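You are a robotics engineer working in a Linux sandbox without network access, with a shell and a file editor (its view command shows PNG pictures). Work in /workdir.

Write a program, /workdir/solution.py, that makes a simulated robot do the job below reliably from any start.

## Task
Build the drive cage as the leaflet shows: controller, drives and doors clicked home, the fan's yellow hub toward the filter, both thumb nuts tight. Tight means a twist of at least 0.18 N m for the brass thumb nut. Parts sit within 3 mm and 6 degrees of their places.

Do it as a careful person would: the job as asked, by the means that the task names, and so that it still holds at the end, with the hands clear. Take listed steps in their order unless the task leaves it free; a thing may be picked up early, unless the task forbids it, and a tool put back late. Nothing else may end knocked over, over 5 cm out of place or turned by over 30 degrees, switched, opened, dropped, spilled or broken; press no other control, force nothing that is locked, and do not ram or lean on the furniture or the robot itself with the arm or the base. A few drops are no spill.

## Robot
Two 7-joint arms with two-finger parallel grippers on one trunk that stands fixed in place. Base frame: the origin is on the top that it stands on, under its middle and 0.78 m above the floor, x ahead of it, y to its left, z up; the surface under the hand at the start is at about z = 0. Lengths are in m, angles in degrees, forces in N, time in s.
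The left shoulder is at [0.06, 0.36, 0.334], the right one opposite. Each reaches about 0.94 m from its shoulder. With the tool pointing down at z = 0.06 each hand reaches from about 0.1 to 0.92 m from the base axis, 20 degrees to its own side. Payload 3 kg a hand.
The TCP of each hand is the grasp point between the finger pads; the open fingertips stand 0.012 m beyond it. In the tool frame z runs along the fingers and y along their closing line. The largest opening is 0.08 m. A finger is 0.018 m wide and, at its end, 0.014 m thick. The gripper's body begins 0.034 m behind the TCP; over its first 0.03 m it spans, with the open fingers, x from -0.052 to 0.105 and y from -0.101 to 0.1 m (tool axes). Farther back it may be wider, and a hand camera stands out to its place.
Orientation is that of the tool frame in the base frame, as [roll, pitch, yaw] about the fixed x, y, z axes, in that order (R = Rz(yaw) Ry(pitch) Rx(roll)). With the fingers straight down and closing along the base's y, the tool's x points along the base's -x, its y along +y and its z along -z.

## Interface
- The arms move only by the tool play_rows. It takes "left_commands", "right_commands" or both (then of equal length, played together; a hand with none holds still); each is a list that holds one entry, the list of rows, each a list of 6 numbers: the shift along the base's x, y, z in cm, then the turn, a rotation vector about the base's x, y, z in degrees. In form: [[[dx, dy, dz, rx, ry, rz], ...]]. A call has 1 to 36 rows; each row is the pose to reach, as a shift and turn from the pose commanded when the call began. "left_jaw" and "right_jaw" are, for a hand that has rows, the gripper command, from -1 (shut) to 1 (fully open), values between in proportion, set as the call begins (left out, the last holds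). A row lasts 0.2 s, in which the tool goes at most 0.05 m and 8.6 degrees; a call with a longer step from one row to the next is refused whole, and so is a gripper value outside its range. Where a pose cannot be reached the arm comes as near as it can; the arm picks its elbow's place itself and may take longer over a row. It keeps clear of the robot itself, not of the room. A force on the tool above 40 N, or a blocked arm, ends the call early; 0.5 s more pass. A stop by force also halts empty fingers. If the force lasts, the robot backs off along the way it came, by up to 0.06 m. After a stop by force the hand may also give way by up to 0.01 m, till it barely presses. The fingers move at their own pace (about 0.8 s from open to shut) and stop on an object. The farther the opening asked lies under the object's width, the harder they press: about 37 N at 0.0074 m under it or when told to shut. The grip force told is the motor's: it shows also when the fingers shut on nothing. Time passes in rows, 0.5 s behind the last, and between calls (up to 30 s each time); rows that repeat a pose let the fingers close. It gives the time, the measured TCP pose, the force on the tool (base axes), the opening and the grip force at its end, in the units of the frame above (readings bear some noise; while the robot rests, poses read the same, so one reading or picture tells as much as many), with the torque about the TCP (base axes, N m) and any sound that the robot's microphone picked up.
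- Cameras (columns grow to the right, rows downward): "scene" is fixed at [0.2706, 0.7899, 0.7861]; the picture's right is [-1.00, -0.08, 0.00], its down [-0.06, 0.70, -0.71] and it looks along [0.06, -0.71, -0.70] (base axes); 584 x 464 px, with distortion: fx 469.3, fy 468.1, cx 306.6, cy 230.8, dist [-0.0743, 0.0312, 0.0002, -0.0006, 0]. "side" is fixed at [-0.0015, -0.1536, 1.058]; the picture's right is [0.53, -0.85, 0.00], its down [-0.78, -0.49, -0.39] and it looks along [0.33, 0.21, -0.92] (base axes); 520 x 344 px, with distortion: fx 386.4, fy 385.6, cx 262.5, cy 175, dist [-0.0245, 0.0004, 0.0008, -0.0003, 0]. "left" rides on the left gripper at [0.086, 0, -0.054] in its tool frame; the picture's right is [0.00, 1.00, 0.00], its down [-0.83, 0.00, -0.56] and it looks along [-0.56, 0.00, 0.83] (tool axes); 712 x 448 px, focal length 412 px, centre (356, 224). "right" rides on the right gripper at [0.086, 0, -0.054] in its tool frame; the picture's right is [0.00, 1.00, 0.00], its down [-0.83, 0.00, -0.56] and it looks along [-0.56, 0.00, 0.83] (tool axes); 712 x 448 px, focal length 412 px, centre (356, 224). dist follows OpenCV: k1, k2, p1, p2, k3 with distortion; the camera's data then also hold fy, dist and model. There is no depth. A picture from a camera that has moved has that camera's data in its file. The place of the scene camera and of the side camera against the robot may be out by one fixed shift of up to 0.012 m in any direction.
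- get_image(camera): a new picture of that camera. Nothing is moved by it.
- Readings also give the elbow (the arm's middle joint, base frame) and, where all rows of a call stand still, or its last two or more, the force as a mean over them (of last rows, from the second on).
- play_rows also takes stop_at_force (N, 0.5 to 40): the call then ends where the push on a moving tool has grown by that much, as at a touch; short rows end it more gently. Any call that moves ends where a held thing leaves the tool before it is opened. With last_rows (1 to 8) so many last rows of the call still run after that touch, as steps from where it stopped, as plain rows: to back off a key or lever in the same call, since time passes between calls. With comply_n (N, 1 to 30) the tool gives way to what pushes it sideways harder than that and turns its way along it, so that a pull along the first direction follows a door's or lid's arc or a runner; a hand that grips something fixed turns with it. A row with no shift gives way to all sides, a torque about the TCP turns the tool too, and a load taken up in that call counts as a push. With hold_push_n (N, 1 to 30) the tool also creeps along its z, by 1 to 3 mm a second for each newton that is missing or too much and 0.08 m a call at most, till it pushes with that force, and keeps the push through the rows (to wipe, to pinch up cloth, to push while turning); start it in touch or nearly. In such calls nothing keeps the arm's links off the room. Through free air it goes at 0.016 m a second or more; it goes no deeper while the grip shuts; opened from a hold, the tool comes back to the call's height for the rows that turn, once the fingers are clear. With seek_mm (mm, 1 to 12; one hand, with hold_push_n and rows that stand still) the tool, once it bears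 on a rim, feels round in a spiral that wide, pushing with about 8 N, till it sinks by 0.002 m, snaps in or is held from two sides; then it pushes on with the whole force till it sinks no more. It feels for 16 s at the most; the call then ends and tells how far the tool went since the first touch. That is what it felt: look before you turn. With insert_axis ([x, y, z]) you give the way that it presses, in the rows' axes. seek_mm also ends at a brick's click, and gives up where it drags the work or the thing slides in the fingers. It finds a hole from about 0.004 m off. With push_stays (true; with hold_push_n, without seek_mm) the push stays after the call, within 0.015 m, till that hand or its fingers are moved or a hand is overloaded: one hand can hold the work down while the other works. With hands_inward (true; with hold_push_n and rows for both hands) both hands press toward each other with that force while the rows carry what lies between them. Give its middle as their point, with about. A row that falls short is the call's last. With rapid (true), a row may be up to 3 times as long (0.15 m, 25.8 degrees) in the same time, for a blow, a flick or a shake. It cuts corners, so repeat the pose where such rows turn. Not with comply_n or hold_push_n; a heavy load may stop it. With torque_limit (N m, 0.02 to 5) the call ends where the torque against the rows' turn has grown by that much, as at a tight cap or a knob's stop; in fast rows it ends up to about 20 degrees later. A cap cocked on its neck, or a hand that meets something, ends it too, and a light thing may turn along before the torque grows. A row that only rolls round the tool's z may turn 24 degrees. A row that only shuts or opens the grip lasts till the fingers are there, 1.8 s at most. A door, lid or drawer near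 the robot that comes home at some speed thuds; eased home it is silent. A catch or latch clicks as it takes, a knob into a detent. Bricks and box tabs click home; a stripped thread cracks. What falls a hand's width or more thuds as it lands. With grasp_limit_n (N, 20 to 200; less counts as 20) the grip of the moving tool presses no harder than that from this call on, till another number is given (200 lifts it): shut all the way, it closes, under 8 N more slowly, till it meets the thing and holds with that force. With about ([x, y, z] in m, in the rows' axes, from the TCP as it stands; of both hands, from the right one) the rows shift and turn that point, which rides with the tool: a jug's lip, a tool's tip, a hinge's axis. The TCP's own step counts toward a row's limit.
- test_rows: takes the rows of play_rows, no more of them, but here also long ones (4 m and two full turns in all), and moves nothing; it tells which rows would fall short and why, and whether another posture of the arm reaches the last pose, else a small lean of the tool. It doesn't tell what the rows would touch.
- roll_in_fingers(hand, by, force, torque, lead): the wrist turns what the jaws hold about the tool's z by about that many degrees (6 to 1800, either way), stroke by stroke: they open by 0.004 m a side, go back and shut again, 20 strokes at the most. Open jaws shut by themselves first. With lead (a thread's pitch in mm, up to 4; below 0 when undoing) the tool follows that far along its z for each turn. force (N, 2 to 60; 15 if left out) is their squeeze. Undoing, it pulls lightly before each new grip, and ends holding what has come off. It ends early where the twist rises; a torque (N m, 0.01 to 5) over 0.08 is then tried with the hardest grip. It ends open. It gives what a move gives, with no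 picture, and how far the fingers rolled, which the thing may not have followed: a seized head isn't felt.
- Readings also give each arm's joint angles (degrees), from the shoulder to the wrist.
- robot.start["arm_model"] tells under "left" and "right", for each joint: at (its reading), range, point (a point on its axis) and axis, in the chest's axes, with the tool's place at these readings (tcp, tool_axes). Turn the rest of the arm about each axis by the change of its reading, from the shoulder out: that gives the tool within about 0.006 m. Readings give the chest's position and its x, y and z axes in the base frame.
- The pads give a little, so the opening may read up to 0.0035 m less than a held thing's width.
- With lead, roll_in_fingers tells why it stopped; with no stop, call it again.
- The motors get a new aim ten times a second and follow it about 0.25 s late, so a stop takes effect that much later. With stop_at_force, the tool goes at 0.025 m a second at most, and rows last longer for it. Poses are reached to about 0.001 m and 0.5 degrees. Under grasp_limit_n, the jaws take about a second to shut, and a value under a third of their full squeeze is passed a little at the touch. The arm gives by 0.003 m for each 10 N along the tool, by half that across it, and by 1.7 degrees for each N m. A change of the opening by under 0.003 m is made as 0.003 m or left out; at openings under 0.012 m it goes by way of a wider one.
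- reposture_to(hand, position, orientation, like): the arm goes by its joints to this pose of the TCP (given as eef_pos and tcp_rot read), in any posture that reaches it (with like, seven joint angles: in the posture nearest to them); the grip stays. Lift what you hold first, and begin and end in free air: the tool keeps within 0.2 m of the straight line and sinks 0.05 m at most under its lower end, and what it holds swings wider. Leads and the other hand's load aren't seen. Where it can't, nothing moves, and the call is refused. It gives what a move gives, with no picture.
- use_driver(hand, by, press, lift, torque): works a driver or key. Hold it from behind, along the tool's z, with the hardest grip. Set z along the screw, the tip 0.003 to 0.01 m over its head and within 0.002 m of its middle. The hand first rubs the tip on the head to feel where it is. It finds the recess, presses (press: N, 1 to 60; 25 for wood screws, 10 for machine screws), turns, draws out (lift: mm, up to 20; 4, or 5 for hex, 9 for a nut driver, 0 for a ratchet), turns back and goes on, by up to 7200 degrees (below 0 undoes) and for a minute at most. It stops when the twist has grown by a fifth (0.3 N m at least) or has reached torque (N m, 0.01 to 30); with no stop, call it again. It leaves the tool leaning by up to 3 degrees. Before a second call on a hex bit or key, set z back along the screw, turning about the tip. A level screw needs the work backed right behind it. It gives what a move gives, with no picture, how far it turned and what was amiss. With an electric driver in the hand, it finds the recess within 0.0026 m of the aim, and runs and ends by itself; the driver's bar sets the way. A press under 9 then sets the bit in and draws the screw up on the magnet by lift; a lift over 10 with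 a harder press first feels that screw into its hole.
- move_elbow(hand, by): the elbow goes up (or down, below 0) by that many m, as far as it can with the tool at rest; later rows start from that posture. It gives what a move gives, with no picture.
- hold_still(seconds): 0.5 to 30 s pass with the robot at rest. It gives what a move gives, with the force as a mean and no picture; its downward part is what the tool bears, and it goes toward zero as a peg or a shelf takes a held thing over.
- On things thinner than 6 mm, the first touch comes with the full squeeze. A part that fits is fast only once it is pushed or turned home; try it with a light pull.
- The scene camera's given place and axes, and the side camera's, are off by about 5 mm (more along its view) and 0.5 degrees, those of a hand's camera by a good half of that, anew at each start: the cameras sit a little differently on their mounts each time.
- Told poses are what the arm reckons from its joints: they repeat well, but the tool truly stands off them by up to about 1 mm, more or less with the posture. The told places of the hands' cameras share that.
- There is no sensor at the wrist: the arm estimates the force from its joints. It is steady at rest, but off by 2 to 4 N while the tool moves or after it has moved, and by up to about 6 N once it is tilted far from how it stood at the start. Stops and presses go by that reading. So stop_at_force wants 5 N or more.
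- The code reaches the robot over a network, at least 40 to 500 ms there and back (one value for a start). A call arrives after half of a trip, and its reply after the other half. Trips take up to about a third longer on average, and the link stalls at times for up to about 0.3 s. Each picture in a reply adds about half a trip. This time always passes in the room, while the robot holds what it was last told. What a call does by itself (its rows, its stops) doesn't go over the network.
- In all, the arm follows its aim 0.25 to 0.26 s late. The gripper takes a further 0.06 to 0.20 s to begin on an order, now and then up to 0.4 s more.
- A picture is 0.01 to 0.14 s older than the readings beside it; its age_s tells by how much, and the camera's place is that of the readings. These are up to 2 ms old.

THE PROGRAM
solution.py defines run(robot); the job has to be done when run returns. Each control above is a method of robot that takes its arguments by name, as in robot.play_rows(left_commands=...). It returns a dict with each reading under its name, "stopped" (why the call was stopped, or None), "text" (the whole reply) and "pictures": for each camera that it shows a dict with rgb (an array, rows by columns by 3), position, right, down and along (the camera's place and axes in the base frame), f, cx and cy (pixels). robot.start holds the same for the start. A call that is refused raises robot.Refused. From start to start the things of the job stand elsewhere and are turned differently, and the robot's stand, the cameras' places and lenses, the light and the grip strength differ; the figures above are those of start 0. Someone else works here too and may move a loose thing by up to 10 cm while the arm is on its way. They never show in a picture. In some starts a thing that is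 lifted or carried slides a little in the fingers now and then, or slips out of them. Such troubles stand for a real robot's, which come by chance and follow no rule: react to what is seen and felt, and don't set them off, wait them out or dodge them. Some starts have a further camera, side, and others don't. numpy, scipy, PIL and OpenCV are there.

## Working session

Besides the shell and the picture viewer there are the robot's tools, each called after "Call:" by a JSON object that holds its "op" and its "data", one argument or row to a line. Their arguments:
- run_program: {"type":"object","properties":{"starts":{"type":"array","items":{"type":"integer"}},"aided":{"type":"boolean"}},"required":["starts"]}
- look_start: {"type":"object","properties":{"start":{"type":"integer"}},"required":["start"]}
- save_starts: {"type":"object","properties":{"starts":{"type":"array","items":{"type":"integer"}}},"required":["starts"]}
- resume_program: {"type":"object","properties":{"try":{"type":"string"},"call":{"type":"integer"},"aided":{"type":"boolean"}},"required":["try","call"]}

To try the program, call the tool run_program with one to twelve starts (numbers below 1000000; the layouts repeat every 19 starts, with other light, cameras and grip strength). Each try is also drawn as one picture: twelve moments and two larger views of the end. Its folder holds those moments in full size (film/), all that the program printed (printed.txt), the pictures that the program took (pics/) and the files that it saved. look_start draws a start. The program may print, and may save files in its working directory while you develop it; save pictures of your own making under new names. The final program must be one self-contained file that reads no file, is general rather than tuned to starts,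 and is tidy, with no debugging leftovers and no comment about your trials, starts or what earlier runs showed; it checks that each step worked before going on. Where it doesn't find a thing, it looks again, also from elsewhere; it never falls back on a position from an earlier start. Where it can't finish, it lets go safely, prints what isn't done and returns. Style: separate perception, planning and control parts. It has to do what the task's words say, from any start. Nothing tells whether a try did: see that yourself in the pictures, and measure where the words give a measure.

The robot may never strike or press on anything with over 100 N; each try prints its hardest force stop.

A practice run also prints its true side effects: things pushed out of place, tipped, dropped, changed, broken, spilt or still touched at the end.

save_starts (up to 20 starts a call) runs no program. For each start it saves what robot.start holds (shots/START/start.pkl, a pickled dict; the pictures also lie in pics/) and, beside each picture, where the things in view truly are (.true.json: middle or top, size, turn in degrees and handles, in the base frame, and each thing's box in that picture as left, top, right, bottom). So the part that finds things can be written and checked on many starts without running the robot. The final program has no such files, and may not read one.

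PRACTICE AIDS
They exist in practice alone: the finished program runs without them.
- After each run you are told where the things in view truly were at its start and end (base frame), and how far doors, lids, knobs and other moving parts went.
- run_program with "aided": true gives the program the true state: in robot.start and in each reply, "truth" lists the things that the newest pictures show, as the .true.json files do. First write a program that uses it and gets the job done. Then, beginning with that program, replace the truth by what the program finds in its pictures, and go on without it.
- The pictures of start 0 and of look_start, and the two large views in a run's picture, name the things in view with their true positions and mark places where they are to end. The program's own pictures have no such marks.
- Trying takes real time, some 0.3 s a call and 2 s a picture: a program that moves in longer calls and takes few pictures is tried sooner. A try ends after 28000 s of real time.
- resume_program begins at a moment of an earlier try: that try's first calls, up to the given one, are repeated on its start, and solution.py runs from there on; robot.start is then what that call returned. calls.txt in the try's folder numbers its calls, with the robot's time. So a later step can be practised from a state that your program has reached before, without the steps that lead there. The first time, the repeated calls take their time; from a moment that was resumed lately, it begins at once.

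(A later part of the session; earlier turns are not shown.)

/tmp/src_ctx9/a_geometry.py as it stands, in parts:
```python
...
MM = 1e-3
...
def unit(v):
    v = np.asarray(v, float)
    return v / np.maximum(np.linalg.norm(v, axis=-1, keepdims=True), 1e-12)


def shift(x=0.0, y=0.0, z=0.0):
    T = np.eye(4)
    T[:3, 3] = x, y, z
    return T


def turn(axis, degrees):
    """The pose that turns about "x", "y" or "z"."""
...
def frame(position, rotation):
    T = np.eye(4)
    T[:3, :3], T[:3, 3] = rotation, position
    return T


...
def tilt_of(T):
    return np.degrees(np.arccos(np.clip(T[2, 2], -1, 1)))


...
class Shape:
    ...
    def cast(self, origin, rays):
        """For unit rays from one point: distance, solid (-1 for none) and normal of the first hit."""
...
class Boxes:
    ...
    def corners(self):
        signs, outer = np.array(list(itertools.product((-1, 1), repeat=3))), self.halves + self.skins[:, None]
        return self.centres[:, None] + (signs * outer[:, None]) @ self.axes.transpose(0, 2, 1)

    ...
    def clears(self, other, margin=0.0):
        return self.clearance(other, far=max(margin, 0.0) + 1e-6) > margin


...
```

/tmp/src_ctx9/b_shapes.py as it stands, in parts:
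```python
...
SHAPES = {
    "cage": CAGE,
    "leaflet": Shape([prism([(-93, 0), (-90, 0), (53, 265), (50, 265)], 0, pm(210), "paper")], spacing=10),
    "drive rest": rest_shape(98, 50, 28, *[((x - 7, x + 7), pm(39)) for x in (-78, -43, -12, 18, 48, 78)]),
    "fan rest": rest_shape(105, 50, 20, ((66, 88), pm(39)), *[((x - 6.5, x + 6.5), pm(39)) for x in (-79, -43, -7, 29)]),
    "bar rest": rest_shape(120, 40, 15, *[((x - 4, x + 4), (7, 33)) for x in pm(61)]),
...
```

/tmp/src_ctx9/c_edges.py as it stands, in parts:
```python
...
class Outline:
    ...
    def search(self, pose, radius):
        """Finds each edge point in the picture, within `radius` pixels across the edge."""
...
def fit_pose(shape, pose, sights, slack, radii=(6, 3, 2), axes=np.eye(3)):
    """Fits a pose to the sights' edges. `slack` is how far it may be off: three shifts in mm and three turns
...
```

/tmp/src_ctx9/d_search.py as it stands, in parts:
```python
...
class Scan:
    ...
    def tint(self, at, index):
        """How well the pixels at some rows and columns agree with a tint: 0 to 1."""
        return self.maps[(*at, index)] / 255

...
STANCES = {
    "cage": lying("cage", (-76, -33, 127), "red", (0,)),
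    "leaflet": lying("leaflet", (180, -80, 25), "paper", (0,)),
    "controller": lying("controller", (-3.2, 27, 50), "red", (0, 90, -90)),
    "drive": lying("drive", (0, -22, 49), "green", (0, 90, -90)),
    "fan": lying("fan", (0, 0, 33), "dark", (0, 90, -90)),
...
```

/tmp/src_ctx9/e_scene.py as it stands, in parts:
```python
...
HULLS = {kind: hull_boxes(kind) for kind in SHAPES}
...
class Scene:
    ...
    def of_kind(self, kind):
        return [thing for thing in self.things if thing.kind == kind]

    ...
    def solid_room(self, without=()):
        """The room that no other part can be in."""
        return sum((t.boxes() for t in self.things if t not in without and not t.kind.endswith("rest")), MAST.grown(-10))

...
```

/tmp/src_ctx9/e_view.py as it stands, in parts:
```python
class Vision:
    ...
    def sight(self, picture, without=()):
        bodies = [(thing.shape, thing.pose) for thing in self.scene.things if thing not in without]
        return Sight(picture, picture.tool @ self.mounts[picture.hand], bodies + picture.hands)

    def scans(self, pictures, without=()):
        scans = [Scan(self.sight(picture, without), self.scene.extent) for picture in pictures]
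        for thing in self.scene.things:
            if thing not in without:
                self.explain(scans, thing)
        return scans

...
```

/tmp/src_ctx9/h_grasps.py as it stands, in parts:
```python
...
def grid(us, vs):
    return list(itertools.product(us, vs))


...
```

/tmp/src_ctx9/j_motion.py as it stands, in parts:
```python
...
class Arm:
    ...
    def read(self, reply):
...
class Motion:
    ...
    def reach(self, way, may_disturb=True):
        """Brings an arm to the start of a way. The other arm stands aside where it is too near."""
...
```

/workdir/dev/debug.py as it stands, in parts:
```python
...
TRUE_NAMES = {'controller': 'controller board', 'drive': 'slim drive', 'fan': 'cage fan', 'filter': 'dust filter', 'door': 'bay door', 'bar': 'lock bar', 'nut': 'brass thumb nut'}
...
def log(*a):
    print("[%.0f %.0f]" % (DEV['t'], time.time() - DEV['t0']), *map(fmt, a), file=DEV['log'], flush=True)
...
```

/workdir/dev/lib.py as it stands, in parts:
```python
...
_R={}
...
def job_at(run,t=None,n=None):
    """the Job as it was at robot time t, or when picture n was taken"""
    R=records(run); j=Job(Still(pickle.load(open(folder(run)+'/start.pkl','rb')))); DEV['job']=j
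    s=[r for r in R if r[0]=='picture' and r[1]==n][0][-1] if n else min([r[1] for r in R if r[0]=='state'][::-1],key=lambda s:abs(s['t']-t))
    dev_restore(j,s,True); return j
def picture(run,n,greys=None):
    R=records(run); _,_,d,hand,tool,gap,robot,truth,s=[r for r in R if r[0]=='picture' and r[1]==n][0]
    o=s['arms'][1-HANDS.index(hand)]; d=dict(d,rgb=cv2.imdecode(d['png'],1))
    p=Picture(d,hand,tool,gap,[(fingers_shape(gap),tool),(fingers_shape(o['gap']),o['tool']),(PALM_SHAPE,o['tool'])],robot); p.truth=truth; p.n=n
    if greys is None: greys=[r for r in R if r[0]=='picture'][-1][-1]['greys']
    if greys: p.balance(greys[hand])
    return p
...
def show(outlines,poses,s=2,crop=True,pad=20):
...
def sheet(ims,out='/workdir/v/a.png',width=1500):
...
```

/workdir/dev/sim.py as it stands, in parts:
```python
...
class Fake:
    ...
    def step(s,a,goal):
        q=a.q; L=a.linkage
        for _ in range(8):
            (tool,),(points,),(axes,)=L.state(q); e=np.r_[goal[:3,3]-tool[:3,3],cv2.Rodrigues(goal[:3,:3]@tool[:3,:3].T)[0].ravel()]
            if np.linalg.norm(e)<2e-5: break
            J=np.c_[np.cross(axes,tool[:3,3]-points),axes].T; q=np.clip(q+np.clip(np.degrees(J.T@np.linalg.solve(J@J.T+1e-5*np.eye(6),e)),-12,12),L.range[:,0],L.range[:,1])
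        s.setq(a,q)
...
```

```bash
cd /workdir && cat > /tmp/a.py <<'EOF'
import re,glob
for d in sorted(glob.glob('/workdir/runs/03[26]_*')+glob.glob('/workdir/runs/02[78]_*')):
    L=open(d+'/log.txt').read().splitlines(); kind=None; out=[]; cage=None
    for i,l in enumerate(L):
        if ' cage ' in l and '<' in l and 'mount' not in l: cage=l.split('<')[1].split('|')[0]
        if '=== fill' in l: kind=l.split()[4]
        if 'truth door' in l: err=re.search(r'err \[(.*?)\]',l).group(1).split()
        if kind=='door' and ' miss ' in l: out.append('\n' if 0 else '| e=%s,%s'%(err[0],err[1]))
        if kind=='door' and ' lowered' in l: out.append(l.split()[3][:-1]+('*' if 'snap' in L[i-1] else ''))
    print(d[-11:],cage,' '.join(out))
EOF
python3 /tmp/a.py; sed -n '1,135p' src/j_motion.py
```

```text
/027_start0 340.0 130.5 -0.4 | e=-0.8,0.9 1.1 | e=-0.7,0.8 1.3 | e=-0.8,0.7 4.5 | e=-0.5,1.2 1.5 | e=-0.8,0.1 2.8
/027_start5 339.7 130.2 -0.7 | e=-0.1,0.2 2.3 | e=-0.2,0.1 2.4 | e=-0.9,0.6 1.2 | e=-0.1,0.4 2.0
/027_start7 339.7 30.0 -0.5 
/028_start1 289.7 180.1 -0.6 | e=-1.1,-0.4 1.1 | e=-0.6,-1.3 | e=-0.5,0. | e=-1.,-0.2 0.9 | e=-0.2,0.1 1.8 | e=-0.4,0.3 1.4
/028_start2 340.3 29.5 -0.5 | e=0.5,-0.4 1.4 | e=-0.4,-0.2 3.7 | e=-0.2,-0.3 2.1 | e=0.3,-0.5 1.4 | e=-0.6,-0.2 2.6
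/028_start3 289.8 -20.2 -0.5 | e=-0.,0.5 1.2 | e=-1.2,1.1 4.1 | e=-3.2,6.7 | e=-0.5,1.4 | e=-1.,0.4 3.7 | e=-0.,1.2 3.2 | e=-0.3,1. 0.9 | e=0.1,0.1 1.4 | e=-1.1,0.6 3.1 | e=-0.9,1.3 3.4
/028_start4 289.4 29.7 -0.3 | e=0.3,-0.1 3.4 | e=-0.2,0.3 1.6 | e=0.1,-0.3 1.1 | e=0.2,0.2 3.4 | e=-0.3,-0.5 2.5
/028_start6 339.9 -69.9 -0.5 | e=-0.,0. 1.5 | e=-0.2,0.3 0.9 | e=-0.3,0.2 1.5 | e=-0.,-0. 1.3
/028_start8 340.2 30.5 -0.1 | e=0.1,0.9 1.0
032_start10 340.3 29.8 -0.4 | e=0.3,0. 1.4 | e=0.,0.5 0.9 | e=0.3,-0.2 1.2 | e=0.2,-0.1 1.2
/032_start3 289.8 -20.3 -0.5 
/032_start4 289.3 29.8 -0.3 | e=-0.7,0.3 1.3 | e=-1.1,1.7 1.4 | e=-0.6,0.6 2.1 | e=-0.5,-0.8 1.2
/032_start7 339.7 30.1 -0.5 
/032_start8 340.1 30.4 -0.1 | e=0.1,0.8 1.7 | e=0.1,1. 1.1 | e=0.3,0.4 1.3 | e=0.4,0.3 1.2
/032_start9 240.0 79.7 -0.6 | e=0.2,-0.3 1.1 | e=-0.6,0.5 4.1 3.8 | e=-0.9,1. 4.8 4.3 | e=-0.1,0.8 2.8 | e=-0.9,1.2 1.8 | e=-0.7,1.3 2.8
036_start11 340.1 130.2 -0.4 | e=-0.7,0.1 0.8 | e=0.4,0.8 3.2 2.7 | e=-0.4,0.3 2.4 | e=-0.6,-0.5 2.1
036_start12 289.8 129.3 -0.2 
036_start13 339.9 129.9 -0.5 | e=0.1,0.8 1.0 | e=-1.1,0.3 2.2 | e=-0.6,-0. 1.3 | e=-0.7,-0. 1.7
/036_start3 289.7 -20.3 -0.4 
/036_start7 339.7 30.1 -0.5 | e=0.2,0.3 1.3 | e=-0.4,0.8 1.2 | e=-0.3,-0.4 1.3 | e=-0.4,0.6 1.5
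/036_start9 240.0 79.7 -0.7 | e=0.2,1.1 3.9 3.5 | e=-0.3,1.2 3.9 3.9 | e=0.,-0.4 0.8 | e=-0.6,0.7 3.2 3.1 | e=-0.1,0.7 2.7 | e=-0.7,1. 3.9 3.5 | e=-0.6,1.3 3.8 4.0 | e=0.5,-0.4 | e=-0.4,-0.6 3.3 0.9 | e=-0.9,1.3 3.3 3.3 | e=-1.,1.1 3.5 3.2 | e=-0.1,1.1 2.4


# ======================================================================================
# Control
# ======================================================================================

EMPTY_GAP = 0.0004  # shut fingers with nothing between them read less than this
NUT_TWIST, NUT_LEAD = 0.3, 1.0  # N m and mm


class Trouble(Exception):
    """A step didn't go as planned."""


class NoWay(Trouble):
    """An arm finds no route, or can't follow a straight line."""


def nearest_rotation(matrix):
    left, _, right = np.linalg.svd(np.asarray(matrix, float))
    return left @ right


def camera_axes(data):
    return nearest_rotation(np.c_[data["right"], data["down"], data["along"]])


class Arm:
    """The state of one arm. `aim` is the commanded pose and `tool` the measured one."""

    def __init__(self, hand, start):
        self.hand, self.load, self.grasp, self.opening = hand, None, None, 0.08
        chest = frame(start["chest position"], nearest_rotation(np.transpose(start["chest axes"])))
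        self.linkage = Linkage(start["arm_model"][hand], chest)
        self.body = ArmBody(self.linkage)
        self.side = np.sign(self.linkage.shoulder[1])
        self.read(start)
        self.aim = self.tool
        self.mount = inverse(self.tool) @ frame(start["pictures"][hand]["position"], camera_axes(start["pictures"][hand]))

    def read(self, reply):
        def value(name):
            return np.array(reply[f"{self.hand}_{name}"], float)

        self.q, self.gap, self.force = value("joint angles"), float(value("finger_gap")), value("force")
        self.tool = frame(value("eef_pos"), Rotation.from_euler("xyz", value("tcp_rot"), degrees=True).as_matrix())
        if self.load:
            self.load.pose = self.tool @ inverse(self.grasp.hold)

    def take(self, thing, grasp):
        """Notes that the fingers hold a thing where it now is."""
        thing.doubts *= thing is self.load
        self.load, self.grasp = thing, copy.copy(grasp)
        self.grasp.hold = inverse(thing.pose) @ self.tool

    def gear(self):
        """The hand and what it holds, in the tool frame."""
        held = HULLS[self.load.kind].at(inverse(self.grasp.hold)) if self.load else NO_BOXES
        return hand_boxes(self.gap) + held

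    def boxes(self):
        return self.body.boxes(self.q) + self.gear().at(self.tool)

    def holds_well(self):
        return self.grasp.fits(self.gap)


class Motion:
    """Moves the arms and takes their pictures."""

    def __init__(self, robot, arms, planner):
        self.robot, self.arms, self.planner = robot, arms, planner
        self.clicks = 0

    def call(self, control, **arguments):
        log_before()  #D
        reply = getattr(self.robot, control)(**arguments)
        for arm in self.arms:
            arm.read(reply)
        self.clicks += any(sound in str(reply.get("heard")) for sound in ("snap", "click"))
        log_reply(control, reply)  #D
        return reply

    def snap(self, arm):
        reply = self.robot.get_image(camera=arm.hand)
        data = reply["pictures"][arm.hand]
        other = self.planner.partner(arm)
        tool = frame(arm.tool[:3, 3], camera_axes(data) @ arm.mount[:3, :3].T)
        fingers = fingers_shape(arm.gap)
        around = MAST + arm.body.base + other.body.base + arm.body.boxes(arm.q, slice(3)) + other.boxes()
        picture = Picture(data, arm.hand, tool, arm.gap,
                          [(fingers, tool), (fingers_shape(other.gap), other.tool), (PALM_SHAPE, other.tool)],
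                          [carry(tool, solid.corners) for solid in fingers.solids] + list(around.corners()))
        log_picture(reply, picture)  #D
        return picture

    def move(self, arm, *goals, step=0.04, guard=None, opening=None):
        """Moves in straight lines through the goals. With `guard` it stops where the force has grown by so many
        newtons, and returns whether it got there."""
        poses = trace(arm.aim, *goals, step=step, turn_step=min(8.0, 400 * step))
        while poses:
            start, batch, poses = arm.aim, poses[:35], poses[35:]
            rows = [np.r_[(p[:3, 3] - start[:3, 3]) * 100, np.degrees(rotation_vector(p[:3, :3] @ start[:3, :3].T))].tolist()
                    for p in batch + batch[-1:]]
            arguments = {f"{arm.hand}_commands": [rows]}
            if guard:
                arguments["stop_at_force"] = guard
            if opening is not None:
                arguments[f"{arm.hand}_jaw"], arm.opening = float(np.clip(opening / 0.04 - 1, -1, 1)), opening
            reply = self.call("play_rows", **arguments)
            stopped, arm.aim = reply["stopped"], batch[-1]
            if stopped:
                self.stopped_on(arm, trace(start, *batch, step=0.2 * MM), stopped)
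                if guard and "the force on the tool" in stopped:
                    return False
                raise Trouble(f"the {arm.hand} arm was stopped: {stopped}")
            distance, angle = gap_between(arm.aim, arm.tool)
            if "out of reach" in reply["text"] and (distance > 0.002 or angle > 1.5):
                arm.aim = arm.tool
                raise NoWay(f"the {arm.hand} arm fell short")
        return True

    @staticmethod
    def stopped_on(arm, line, why):
        """After a stop the commanded pose is the measured one, or the nearest to it on the line."""
        nearest = min(line, key=lambda pose: np.linalg.norm(pose[:3, 3] - arm.tool[:3, 3]))
        arm.aim = nearest if "row's line" in why else arm.tool

    def set_fingers(self, arm, opening):
        if abs(opening - arm.gap) > MM:
            self.move(arm, arm.aim, opening=opening)

    def screw(self, arm, degrees):
        """Turns a nut between the fingers clockwise, following its thread. Returns whether the twist rose."""
        reply = self.call("roll_in_fingers", hand=arm.hand, by=float(degrees), force=15, torque=NUT_TWIST, lead=NUT_LEAD)
```

```bash
cd /workdir && cat dev/ed.py && sed -n '135,242p' src/j_motion.py && sed -n '70,100p' dev/lib.py
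```

```text
import glob
def _find(f,a):
    if '/' in f: return f
    hits=[x for x in sorted(glob.glob('/workdir/src/*.py')) if a in open(x).read()]
    own=[x for x in hits if x.split('/')[-1].startswith(f)]
    assert own or len(hits)==1,(f,a,hits)
    return (own or hits)[0]
def sub(f,a,b,n=1):
    f=_find(f,a); s=open(f).read(); assert a in s,(f,a); open(f,'w').write(s.replace(a,b,n))
def between(f,a,b,new):
    f=_find(f,a); s=open(f).read(); i=s.index(a); j=s.index(b,i+1) if b else len(s); open(f,'w').write(s[:i]+new+s[j:])
        reply = self.call("roll_in_fingers", hand=arm.hand, by=float(degrees), force=15, torque=NUT_TWIST, lead=NUT_LEAD)
        self.note_roll(arm)
        log(" roll", reply["text"][:reply["text"].index("t: ")], reply["stopped"], arm.tool)  #D
        return "rose to the torque" in reply["text"]

    def wrench(self, arm, torque):
        """Grips a nut hard and turns it slowly by a few degrees. Returns whether the twist reached a torque."""
        spare = arm.linkage.range[6, 1] - arm.q[6]
        self.move(arm, arm.aim @ turn("z", min(0.0, spare - 45)), opening=NUT_OPENING)
        self.move(arm, arm.aim, opening=0.0)
        rows = [[0, 0, 0, 0, 0, -angle] for angle in range(1, 17)]
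        gripped, reply = arm.gap > 0.015, self.call("play_rows", torque_limit=torque, **{f"{arm.hand}_commands": [rows]})
        self.note_roll(arm)
        self.move(arm, arm.aim, opening=NUT_OPENING)
        return gripped and "the torque grew" in str(reply["stopped"])

    @staticmethod
    def note_roll(arm):
        arm.aim = frame(arm.tool[:3, 3], (arm.aim @ turn("z", heading(inverse(arm.aim) @ arm.tool)))[:3, :3])
        arm.opening = arm.gap

    def swing(self, arm, posture, pose):
        """Goes by the joints to a pose. Returns False if the robot refuses."""
        try:
            reply = self.call("reposture_to", hand=arm.hand, position=pose[:3, 3].tolist(), like=posture.tolist(),
                              orientation=Rotation.from_matrix(pose[:3, :3]).as_euler("xyz", degrees=True).tolist())
        except self.robot.Refused:
            log("refused", arm.hand, arm.q, posture, traceback.format_exc().splitlines()[-1][-260:])  #D
            return False
        log(" swing", arm.hand, np.abs(arm.q - posture).max())  #D
        distance, angle = gap_between(pose, arm.tool)
        arm.aim = pose
        if reply["stopped"] or distance > 0.004 or angle > 2.5:
            arm.aim = arm.tool
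            raise Trouble(f"the {arm.hand} arm didn't get there: {reply['stopped']}")
        return True

    def swing_partly(self, arm, posture):
        """Goes as much of the way to a posture as the robot agrees to. Returns False if that is none."""
        return any(self.swing(arm, q, arm.linkage.state(q)[0][0])
                   for q in (arm.q + share * (posture - arm.q) for share in (0.5, 0.25)) if np.abs(q - arm.q).max() > 6)

    def reach(self, way, may_disturb=True):
        """Brings an arm to the start of a way. The other arm stands aside where it is too near."""
        arm, planner = way.arm, self.planner
        partner, room, banned, refused = planner.partner(arm), planner.room([arm.load]), [], False
        needed = planner.whole_sweep(arm, way.postures, way.gear)
        for _ in range(14):
            around = room if may_disturb else room + partner.boxes().grown(8)
            near = planner.shortcut(way, around)
            route = [] if near is not None else planner.route(arm, way.postures[0], arm.gear(), around, banned)
            if route is None:
                break
            postures = near if near is not None else np.vstack(
                [planner.swing(arm, a, b) for a, b in zip([arm.q] + route, route)])
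            if may_disturb and not self.stand_aside(partner, needed + planner.whole_sweep(arm, postures, arm.gear())):
                may_disturb = False
                if not (self.stand_aside(partner, needed) or self.park(arm) and self.stand_aside(partner, needed)):
                    break
            elif near is not None:
                self.move(arm, way.poses[0])
                return
            elif self.swing(arm, route[0], way.poses[0] if len(route) == 1 else arm.linkage.state(route[0])[0][0]):
                if len(route) == 1:
                    return
                banned = []
            elif may_disturb and not refused:
                refused = True
                self.park(partner, (needed + planner.whole_sweep(arm, postures, arm.gear())).grown(80))
            elif not self.swing_partly(arm, route[0]):
                banned.append(route[0])
        raise NoWay(f"there is no free way for the {arm.hand} arm")

    def reach_any(self, ways, may_disturb=True):
        """Goes to the first of a few ways that there is a route to; returns it, or None."""
        for way in itertools.islice(ways, 4):
            try:
                self.reach(way, may_disturb)
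                return way
            except NoWay:
                pass
        return None

    def park(self, arm, avoid=NO_BOXES):
        """Takes an arm to a waiting posture outside some room. Returns False if it can't."""
        ways = self.planner.parkings(arm, avoid + self.planner.partner(arm).boxes().grown(12))
        return self.reach_any(ways, may_disturb=False) is not None

    def stand_aside(self, arm, needed):
        """Gets an arm out of the room that the other one needs, by a wide margin if that is possible."""
        return (needed.clears(arm.boxes(), 0.025) or self.park(arm, needed.grown(35))
                or needed.clears(arm.boxes(), 0.7 * ARMS_MARGIN) or self.park(arm, needed.grown(ARMS_MARGIN / MM)))

    def rise(self, arm):
        """Takes a hand up into free air by the first of some straight ways that is clear."""
        room = self.planner.room([arm.load])
        for back in (0.0, 0.04, 0.1):
            away = arm.aim @ shift(z=-back)
            poses = [away, raised(away, arm.gear())]
            hands = hand_boxes(arm.gap).at(trace(arm.aim, *poses))
            if hands.clearance(room) > min(0.0, hand_boxes(arm.gap).at(arm.aim).clearance(room)) - MM:
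                break
        else:
            poses = [raised(arm.aim, arm.gear())]
        try:
            self.move(arm, *poses, step=0.02)
        except NoWay:
            self.park(arm)
def match_truth(things,truth):
    out=[]; seen=[]
    for t in truth:
        if t['name'] in TRUE_NAMES.values() and not any(o['name']==t['name'] and np.allclose(o['centre'],t['centre'],atol=.003) for o in seen): seen.append(t)
    left=list(seen)
    for th in things:
        if th.kind not in TRUE_NAMES: continue
        c=[t for t in left if t['name']==TRUE_NAMES[th.kind] and np.linalg.norm(th.pose[:3,3]-t['centre'])<.008]
        if c: left.remove(c[0]); out.append('%s%.2f'%(th.kind[:2],th.merit))
        else: out.append('FALSE-%s%.2f(%d,%d,%d|%d)'%(th.kind,th.merit,*(th.pose[:3,3]*1e3),tilt_of(th.pose)))
    return ' '.join(out+['MISS-%s(%d,%d,%d|%d)'%(t['name'].split()[-1],*(np.array(t['centre'])*1e3),t['tilt']) for t in left])
def survey_state(run):
    """job after calibration, with the survey's pictures"""
    R=records(run); P=[r for r in R if r[0]=='picture']
    lines=open(folder(run)+'/log.txt').read().split('mount left')[0]; n=lines.count('    pic ')
    j=job_at(run,n=n); ps=[picture(run,i+1,j.vision.greys) for i in range(n)]
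    for a in j.arms:
        own=[p for p in ps[:8] if p.hand==a.hand][:4]
        j.vision.told[a.hand]=a.mount; f=j.vision.fingers[a.hand]=copy.copy(own[0]); f.rgb=np.mean([p.rgb for p in own],axis=0)
    k=lines.split('extent')[0].count('    pic ')
    j.vision.calibrate(ps[k:]); _R.clear()
    return j,ps
```

```bash
cd /workdir && cat > src/d_tumbled.py <<'EOF'


# --- A part that has fallen may lie in any way, so it is looked for in all six degrees of freedom.

LOOKALIKES = {"fan": [turn("x", angle) for angle in (0, 90, 180, 270)], "bar": [np.eye(4), turn("x", 180)]}


@functools.cache
def patches_of(kind):
    """Even samples of a part's surface: their points, normals, tints and weights. Rare tints weigh more."""
    shape, rows = SHAPES[kind], []
    low, size, solid_tints = shape.corners.min(0), np.ptp(shape.corners, axis=0), STANCES[kind][0].solid_tints
    for axis, side in grid(range(3), (-1, 1)):
        scatter = (np.arange(int(160 / size[axis] / np.sum(1 / size)))[:, None] * [0.8192, 0.6710, 0.5497] + 0.5) % 1
        eye = shape.centre + 5 * side * np.eye(3)[axis]
        rays = unit(low + size * scatter - eye)
        depth, which, normal = shape.cast(eye, rays)
        hit = (solid_tints[which] >= 0) & (side * normal[:, axis] > 0.7)
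        rows.append(np.c_[eye + rays[hit] * depth[hit, None], normal[hit], solid_tints[which[hit]]])
    rows = np.vstack(rows)
    tints = rows[:, 6].astype(int)
    weights = np.maximum(np.bincount(tints)[tints], 12) ** -0.5
    return rows[:, :3] - shape.centre, rows[:, 3:6], tints, weights / weights.sum()


def stray_spot(kind, scans, region, heights, shunned=()):
    """The point in a region where the scans show most of a part's tints that nothing known accounts for; or None."""
    radius, tints = SHAPES[kind].radius, np.unique(patches_of(kind)[2])
    points = np.stack(np.meshgrid(*[np.arange(low, high, 0.006) for low, high in region], heights), -1).reshape(-1, 3)
    votes, views = np.zeros(len(points)), np.zeros(len(points))
    for scan in scans:
        stray = (scan.reach > 8) * (0.5 * scan.maps[..., tints].max(-1) + 0.5 * scan.maps[..., tints].mean(-1)) / 255
        stray = cv2.GaussianBlur(ndimage.grey_opening(stray, 4), (0, 0), min(radius, 0.05) * 400)
        at, seen = scan.read(points)
        votes, views = votes + seen * np.log(stray[at] + 0.02), views + seen
    merits = np.exp(votes / np.maximum(views, 1)) * (views >= min(2, len(scans))) * (1 + 0.1 * views - points[:, 2])
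    for spot in shunned:
        merits[np.linalg.norm(points[:, :2] - spot[:2], axis=1) < 0.04] = 0
    return points[merits.argmax()] if merits.max() > 0.15 else None


def likeness(kind, turns, middles, scans, spot):
    """How many more pixels speak for than against a part in each of some poses near a spot."""
    points, normals, tints, weights = patches_of(kind)
    points, normals = points @ turns.transpose(0, 2, 1) + middles[:, None], normals @ turns.transpose(0, 2, 1)
    total = -20 * np.maximum(0, -points[..., 2].min(1) - 2 * MM)  # nothing sinks into the table
    for scan in scans:
        eye, (at, seen) = scan.sight.camera[:3, 3], scan.read(points)
        shown = np.maximum(0, np.sum(normals * unit(eye - middles)[:, None], -1)) * seen * weights
        shown *= np.where(scan.reach[at] > 8, 1.0, 0.4) * (0.7 + 0.3 * normals[..., 2])
        agreement = 0.65 * scan.tint(at, tints) + 0.35 * np.max([scan.tint(at, t) for t in np.unique(tints)], 0)
        total += (shown * (agreement - 0.45)).sum(1) * np.sum((eye - spot) ** 2) / np.sum((eye - middles) ** 2, 1)
    return total


def tumbled_poses(kind, scans, spot, spread):
    """Different poses around a spot in which a part looks like what the scans show, the best first, each with its
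    likeness. Many are tried at random, and the better ones are improved step by step."""
    shape, random = SHAPES[kind], np.random.default_rng(0)
    turns, middles = Rotation.random(2000, random).as_matrix(), spot + spread * random.normal(size=(2000, 3))
    merits = likeness(kind, turns, middles, scans, spot)
    for count, size in zip((80, 60, 50, 40, 30, 30, *[20] * 12), np.geomspace(1, 0.1, 18)):
        kept = []
        for index in np.argsort(-merits)[:400]:
            if len(kept) < count and not np.any((np.sum(turns[kept] * turns[index], (1, 2)) > 2.8) & (
                    np.linalg.norm(middles[kept] - middles[index], axis=1) < shape.radius / 4)):
                kept.append(index)
        steps = random.normal(size=(len(kept), 16, 6)) * size * (np.arange(16) > 0)[:, None]
        turns = Rotation.from_rotvec(0.3 * steps[..., 3:].reshape(-1, 3)).as_matrix() @ turns[kept].repeat(16, 0)
        middles = (middles[kept, None] + (0.003 + shape.radius / 8) * steps[..., :3]).reshape(-1, 3)
        merits = likeness(kind, turns, middles, scans, spot)
    best = merits.reshape(-1, 16).argmax(1) + 16 * np.arange(len(kept))
    return [(merits[i], frame(middles[i], turns[i]) @ shift(*-shape.centre)) for i in best[np.argsort(-merits[best])]]


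def locate(kind, scans, spot, spread, occupied):
    """The best fit of a part that lies anyhow around a spot, or None."""
    sights, fits = [scan.sight for scan in scans], []
    poses = [option for option in tumbled_poses(kind, scans, spot, spread) if option[0] > 0]
    for merit, pose in poses[:8]:
        fit = fit_pose(SHAPES[kind], pose, sights, (6, 6, 6, 8, 8, 8), (10, 6, 4, 3, 2))
        log("  tumbled", merit * 100, pose, fit.support, fit.count, fit.pose)  #D
        if HULLS[kind].at(fit.pose).clears(occupied, -4 * MM):
            fits.append((fit.support * fit.count / (fit.count + 40) * np.sqrt(merit), fit))
    best = max(fits, key=lambda option: option[0])[1] if fits else None
    if best:
        best.pose = min((best.pose @ T for T in LOOKALIKES.get(kind, [np.eye(4)])), key=tilt_of)
    return best
EOF
cat > dev/t_loc.py <<'EOF'
# t_loc.py RUN:kind:n1,n2,n3[:x,y] ...   general locate on recorded pictures
exec(open('/workdir/dev/lib.py').read())
if not os.environ.get('V'): log=lambda *a: None
ims=[]
for arg in sys.argv[1:]:
    run,kind,ns,*xy=arg.split(':'); ns=[int(n) for n in ns.split(',')]
    j=job_at(run,n=ns[0]); ps=[picture(run,n) for n in ns]
    known=[t for t in j.scene.of_kind(kind)]
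    tr=[t for p in ps for t in p.truth if t['name']==TRUE_NAMES[kind]]
    if xy: c=np.array([float(v) for v in xy[0].split(',')])/1e3; tr=min(tr,key=lambda t:np.linalg.norm(t['centre'][:2]-c))
    else: tr=max(tr,key=lambda t:min([np.linalg.norm(k.pose[:3,3]-t['centre']) for k in known]+[1]))
    for k in known:
        if np.linalg.norm(k.pose[:3,3]-tr['centre'])<.015: j.scene.things.remove(k)
    t0=time.time(); sc=j.vision.scans(ps); c=np.array(tr['centre'])+[.015,-.01,0]
    spot=stray_spot(kind,sc,[(v-.06,v+.06) for v in c[:2]],np.arange(.005,.16,.008)); t1=time.time()
    f=locate(kind,sc,c if spot is None else spot,.03 if spot is None else .006,j.scene.solid_room())
    print(arg,'spot',None if spot is None else np.round((spot-tr['centre'])*1e3),f and '%.2f %d err %s tilt %.0f true %s'%(f.support,f.count,np.round((f.pose[:3,3]-tr['centre'])*1e3,1),tilt_of(f.pose),tr['tilt']),'%.1f+%.1f s'%(t1-t0,time.time()-t1))
    if f: ims+=[cv2.resize(i,None,fx=200/max(i.shape),fy=200/max(i.shape),interpolation=cv2.INTER_AREA) for i in [show([o],[f.pose],s=2,pad=15) for o in f.outlines[:2] if len(o.ids)]]
    _R.clear()
if ims: sheet(ims)
EOF
V=1 OMP_NUM_THREADS=1 python3 dev/t_loc.py 036_start3:drive:65,66,67 2>&1 | cut -c1-200;  OMP_NUM_THREADS=1 python3 dev/t_loc.py 036_start3:drive:65,66 036_start3:drive:67,68 036_start3:drive:70,71 | cut -c1-200
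```

```text
[0 2]   tumbled 33.99 <494.4 171.0 16.3|-156.4 -75.1 -68.4> 0.94 1286 <492.4 171.0 20.6|178.6 -70.0 -42.5>
[0 2]   tumbled 28.79 <483.3 175.4 32.5|-165.5 -69.6 -54.3> 0.94 1285 <492.4 171.1 20.6|178.5 -70.0 -42.5>
[0 2]   tumbled 24.87 <492.2 170.8 15.6|-95.5 66.7 25.7> 0.35 312 <496.3 169.5 12.8|-76.3 70.0 53.7>
[0 2]   tumbled 23.82 <491.5 170.3 30.2|-1.6 -78.1 131.0> 0.34 446 <493.7 169.2 31.1|-124.1 -86.9 -100.8>
[0 2]   tumbled 22.72 <487.3 176.3 14.6|91.9 -76.2 49.4> 0.36 453 <487.2 176.1 15.3|100.5 -81.7 35.1>
[0 2]   tumbled 22.19 <485.7 173.1 29.3|-91.5 68.7 24.8> 0.31 270 <488.1 170.3 21.6|-78.1 68.1 49.1>
[0 2]   tumbled 21.72 <464.0 183.1 19.5|-169.7 71.0 -108.3> 0.26 233 <468.2 181.5 16.0|-174.2 82.7 -111.2>
[0 2]   tumbled 21.00 <470.3 187.7 2.0|-150.9 89.6 -112.6> 0.24 161 <467.3 188.1 3.5|24.1 75.6 69.1>
036_start3:drive:65,66,67 spot [-33.  14. -15.] 0.94 1286 err [0.4 0.  0.6] tilt 110 true 110 0.3+1.9 s
036_start3:drive:65,66 spot [-27.  14. -15.] 0.94 840 err [0.6 0.2 0.3] tilt 110 true 110 0.3+1.4 s
036_start3:drive:67,68 spot [-39.  14.  -7.] 0.95 879 err [ 0.4 -0.   0.8] tilt 110 true 110 0.2+1.5 s
036_start3:drive:70,71 spot [-45.  -4. -15.] 0.28 147 err [-30.2   9.9   2.4] tilt 82 true 110 0.2+1.6 s
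```

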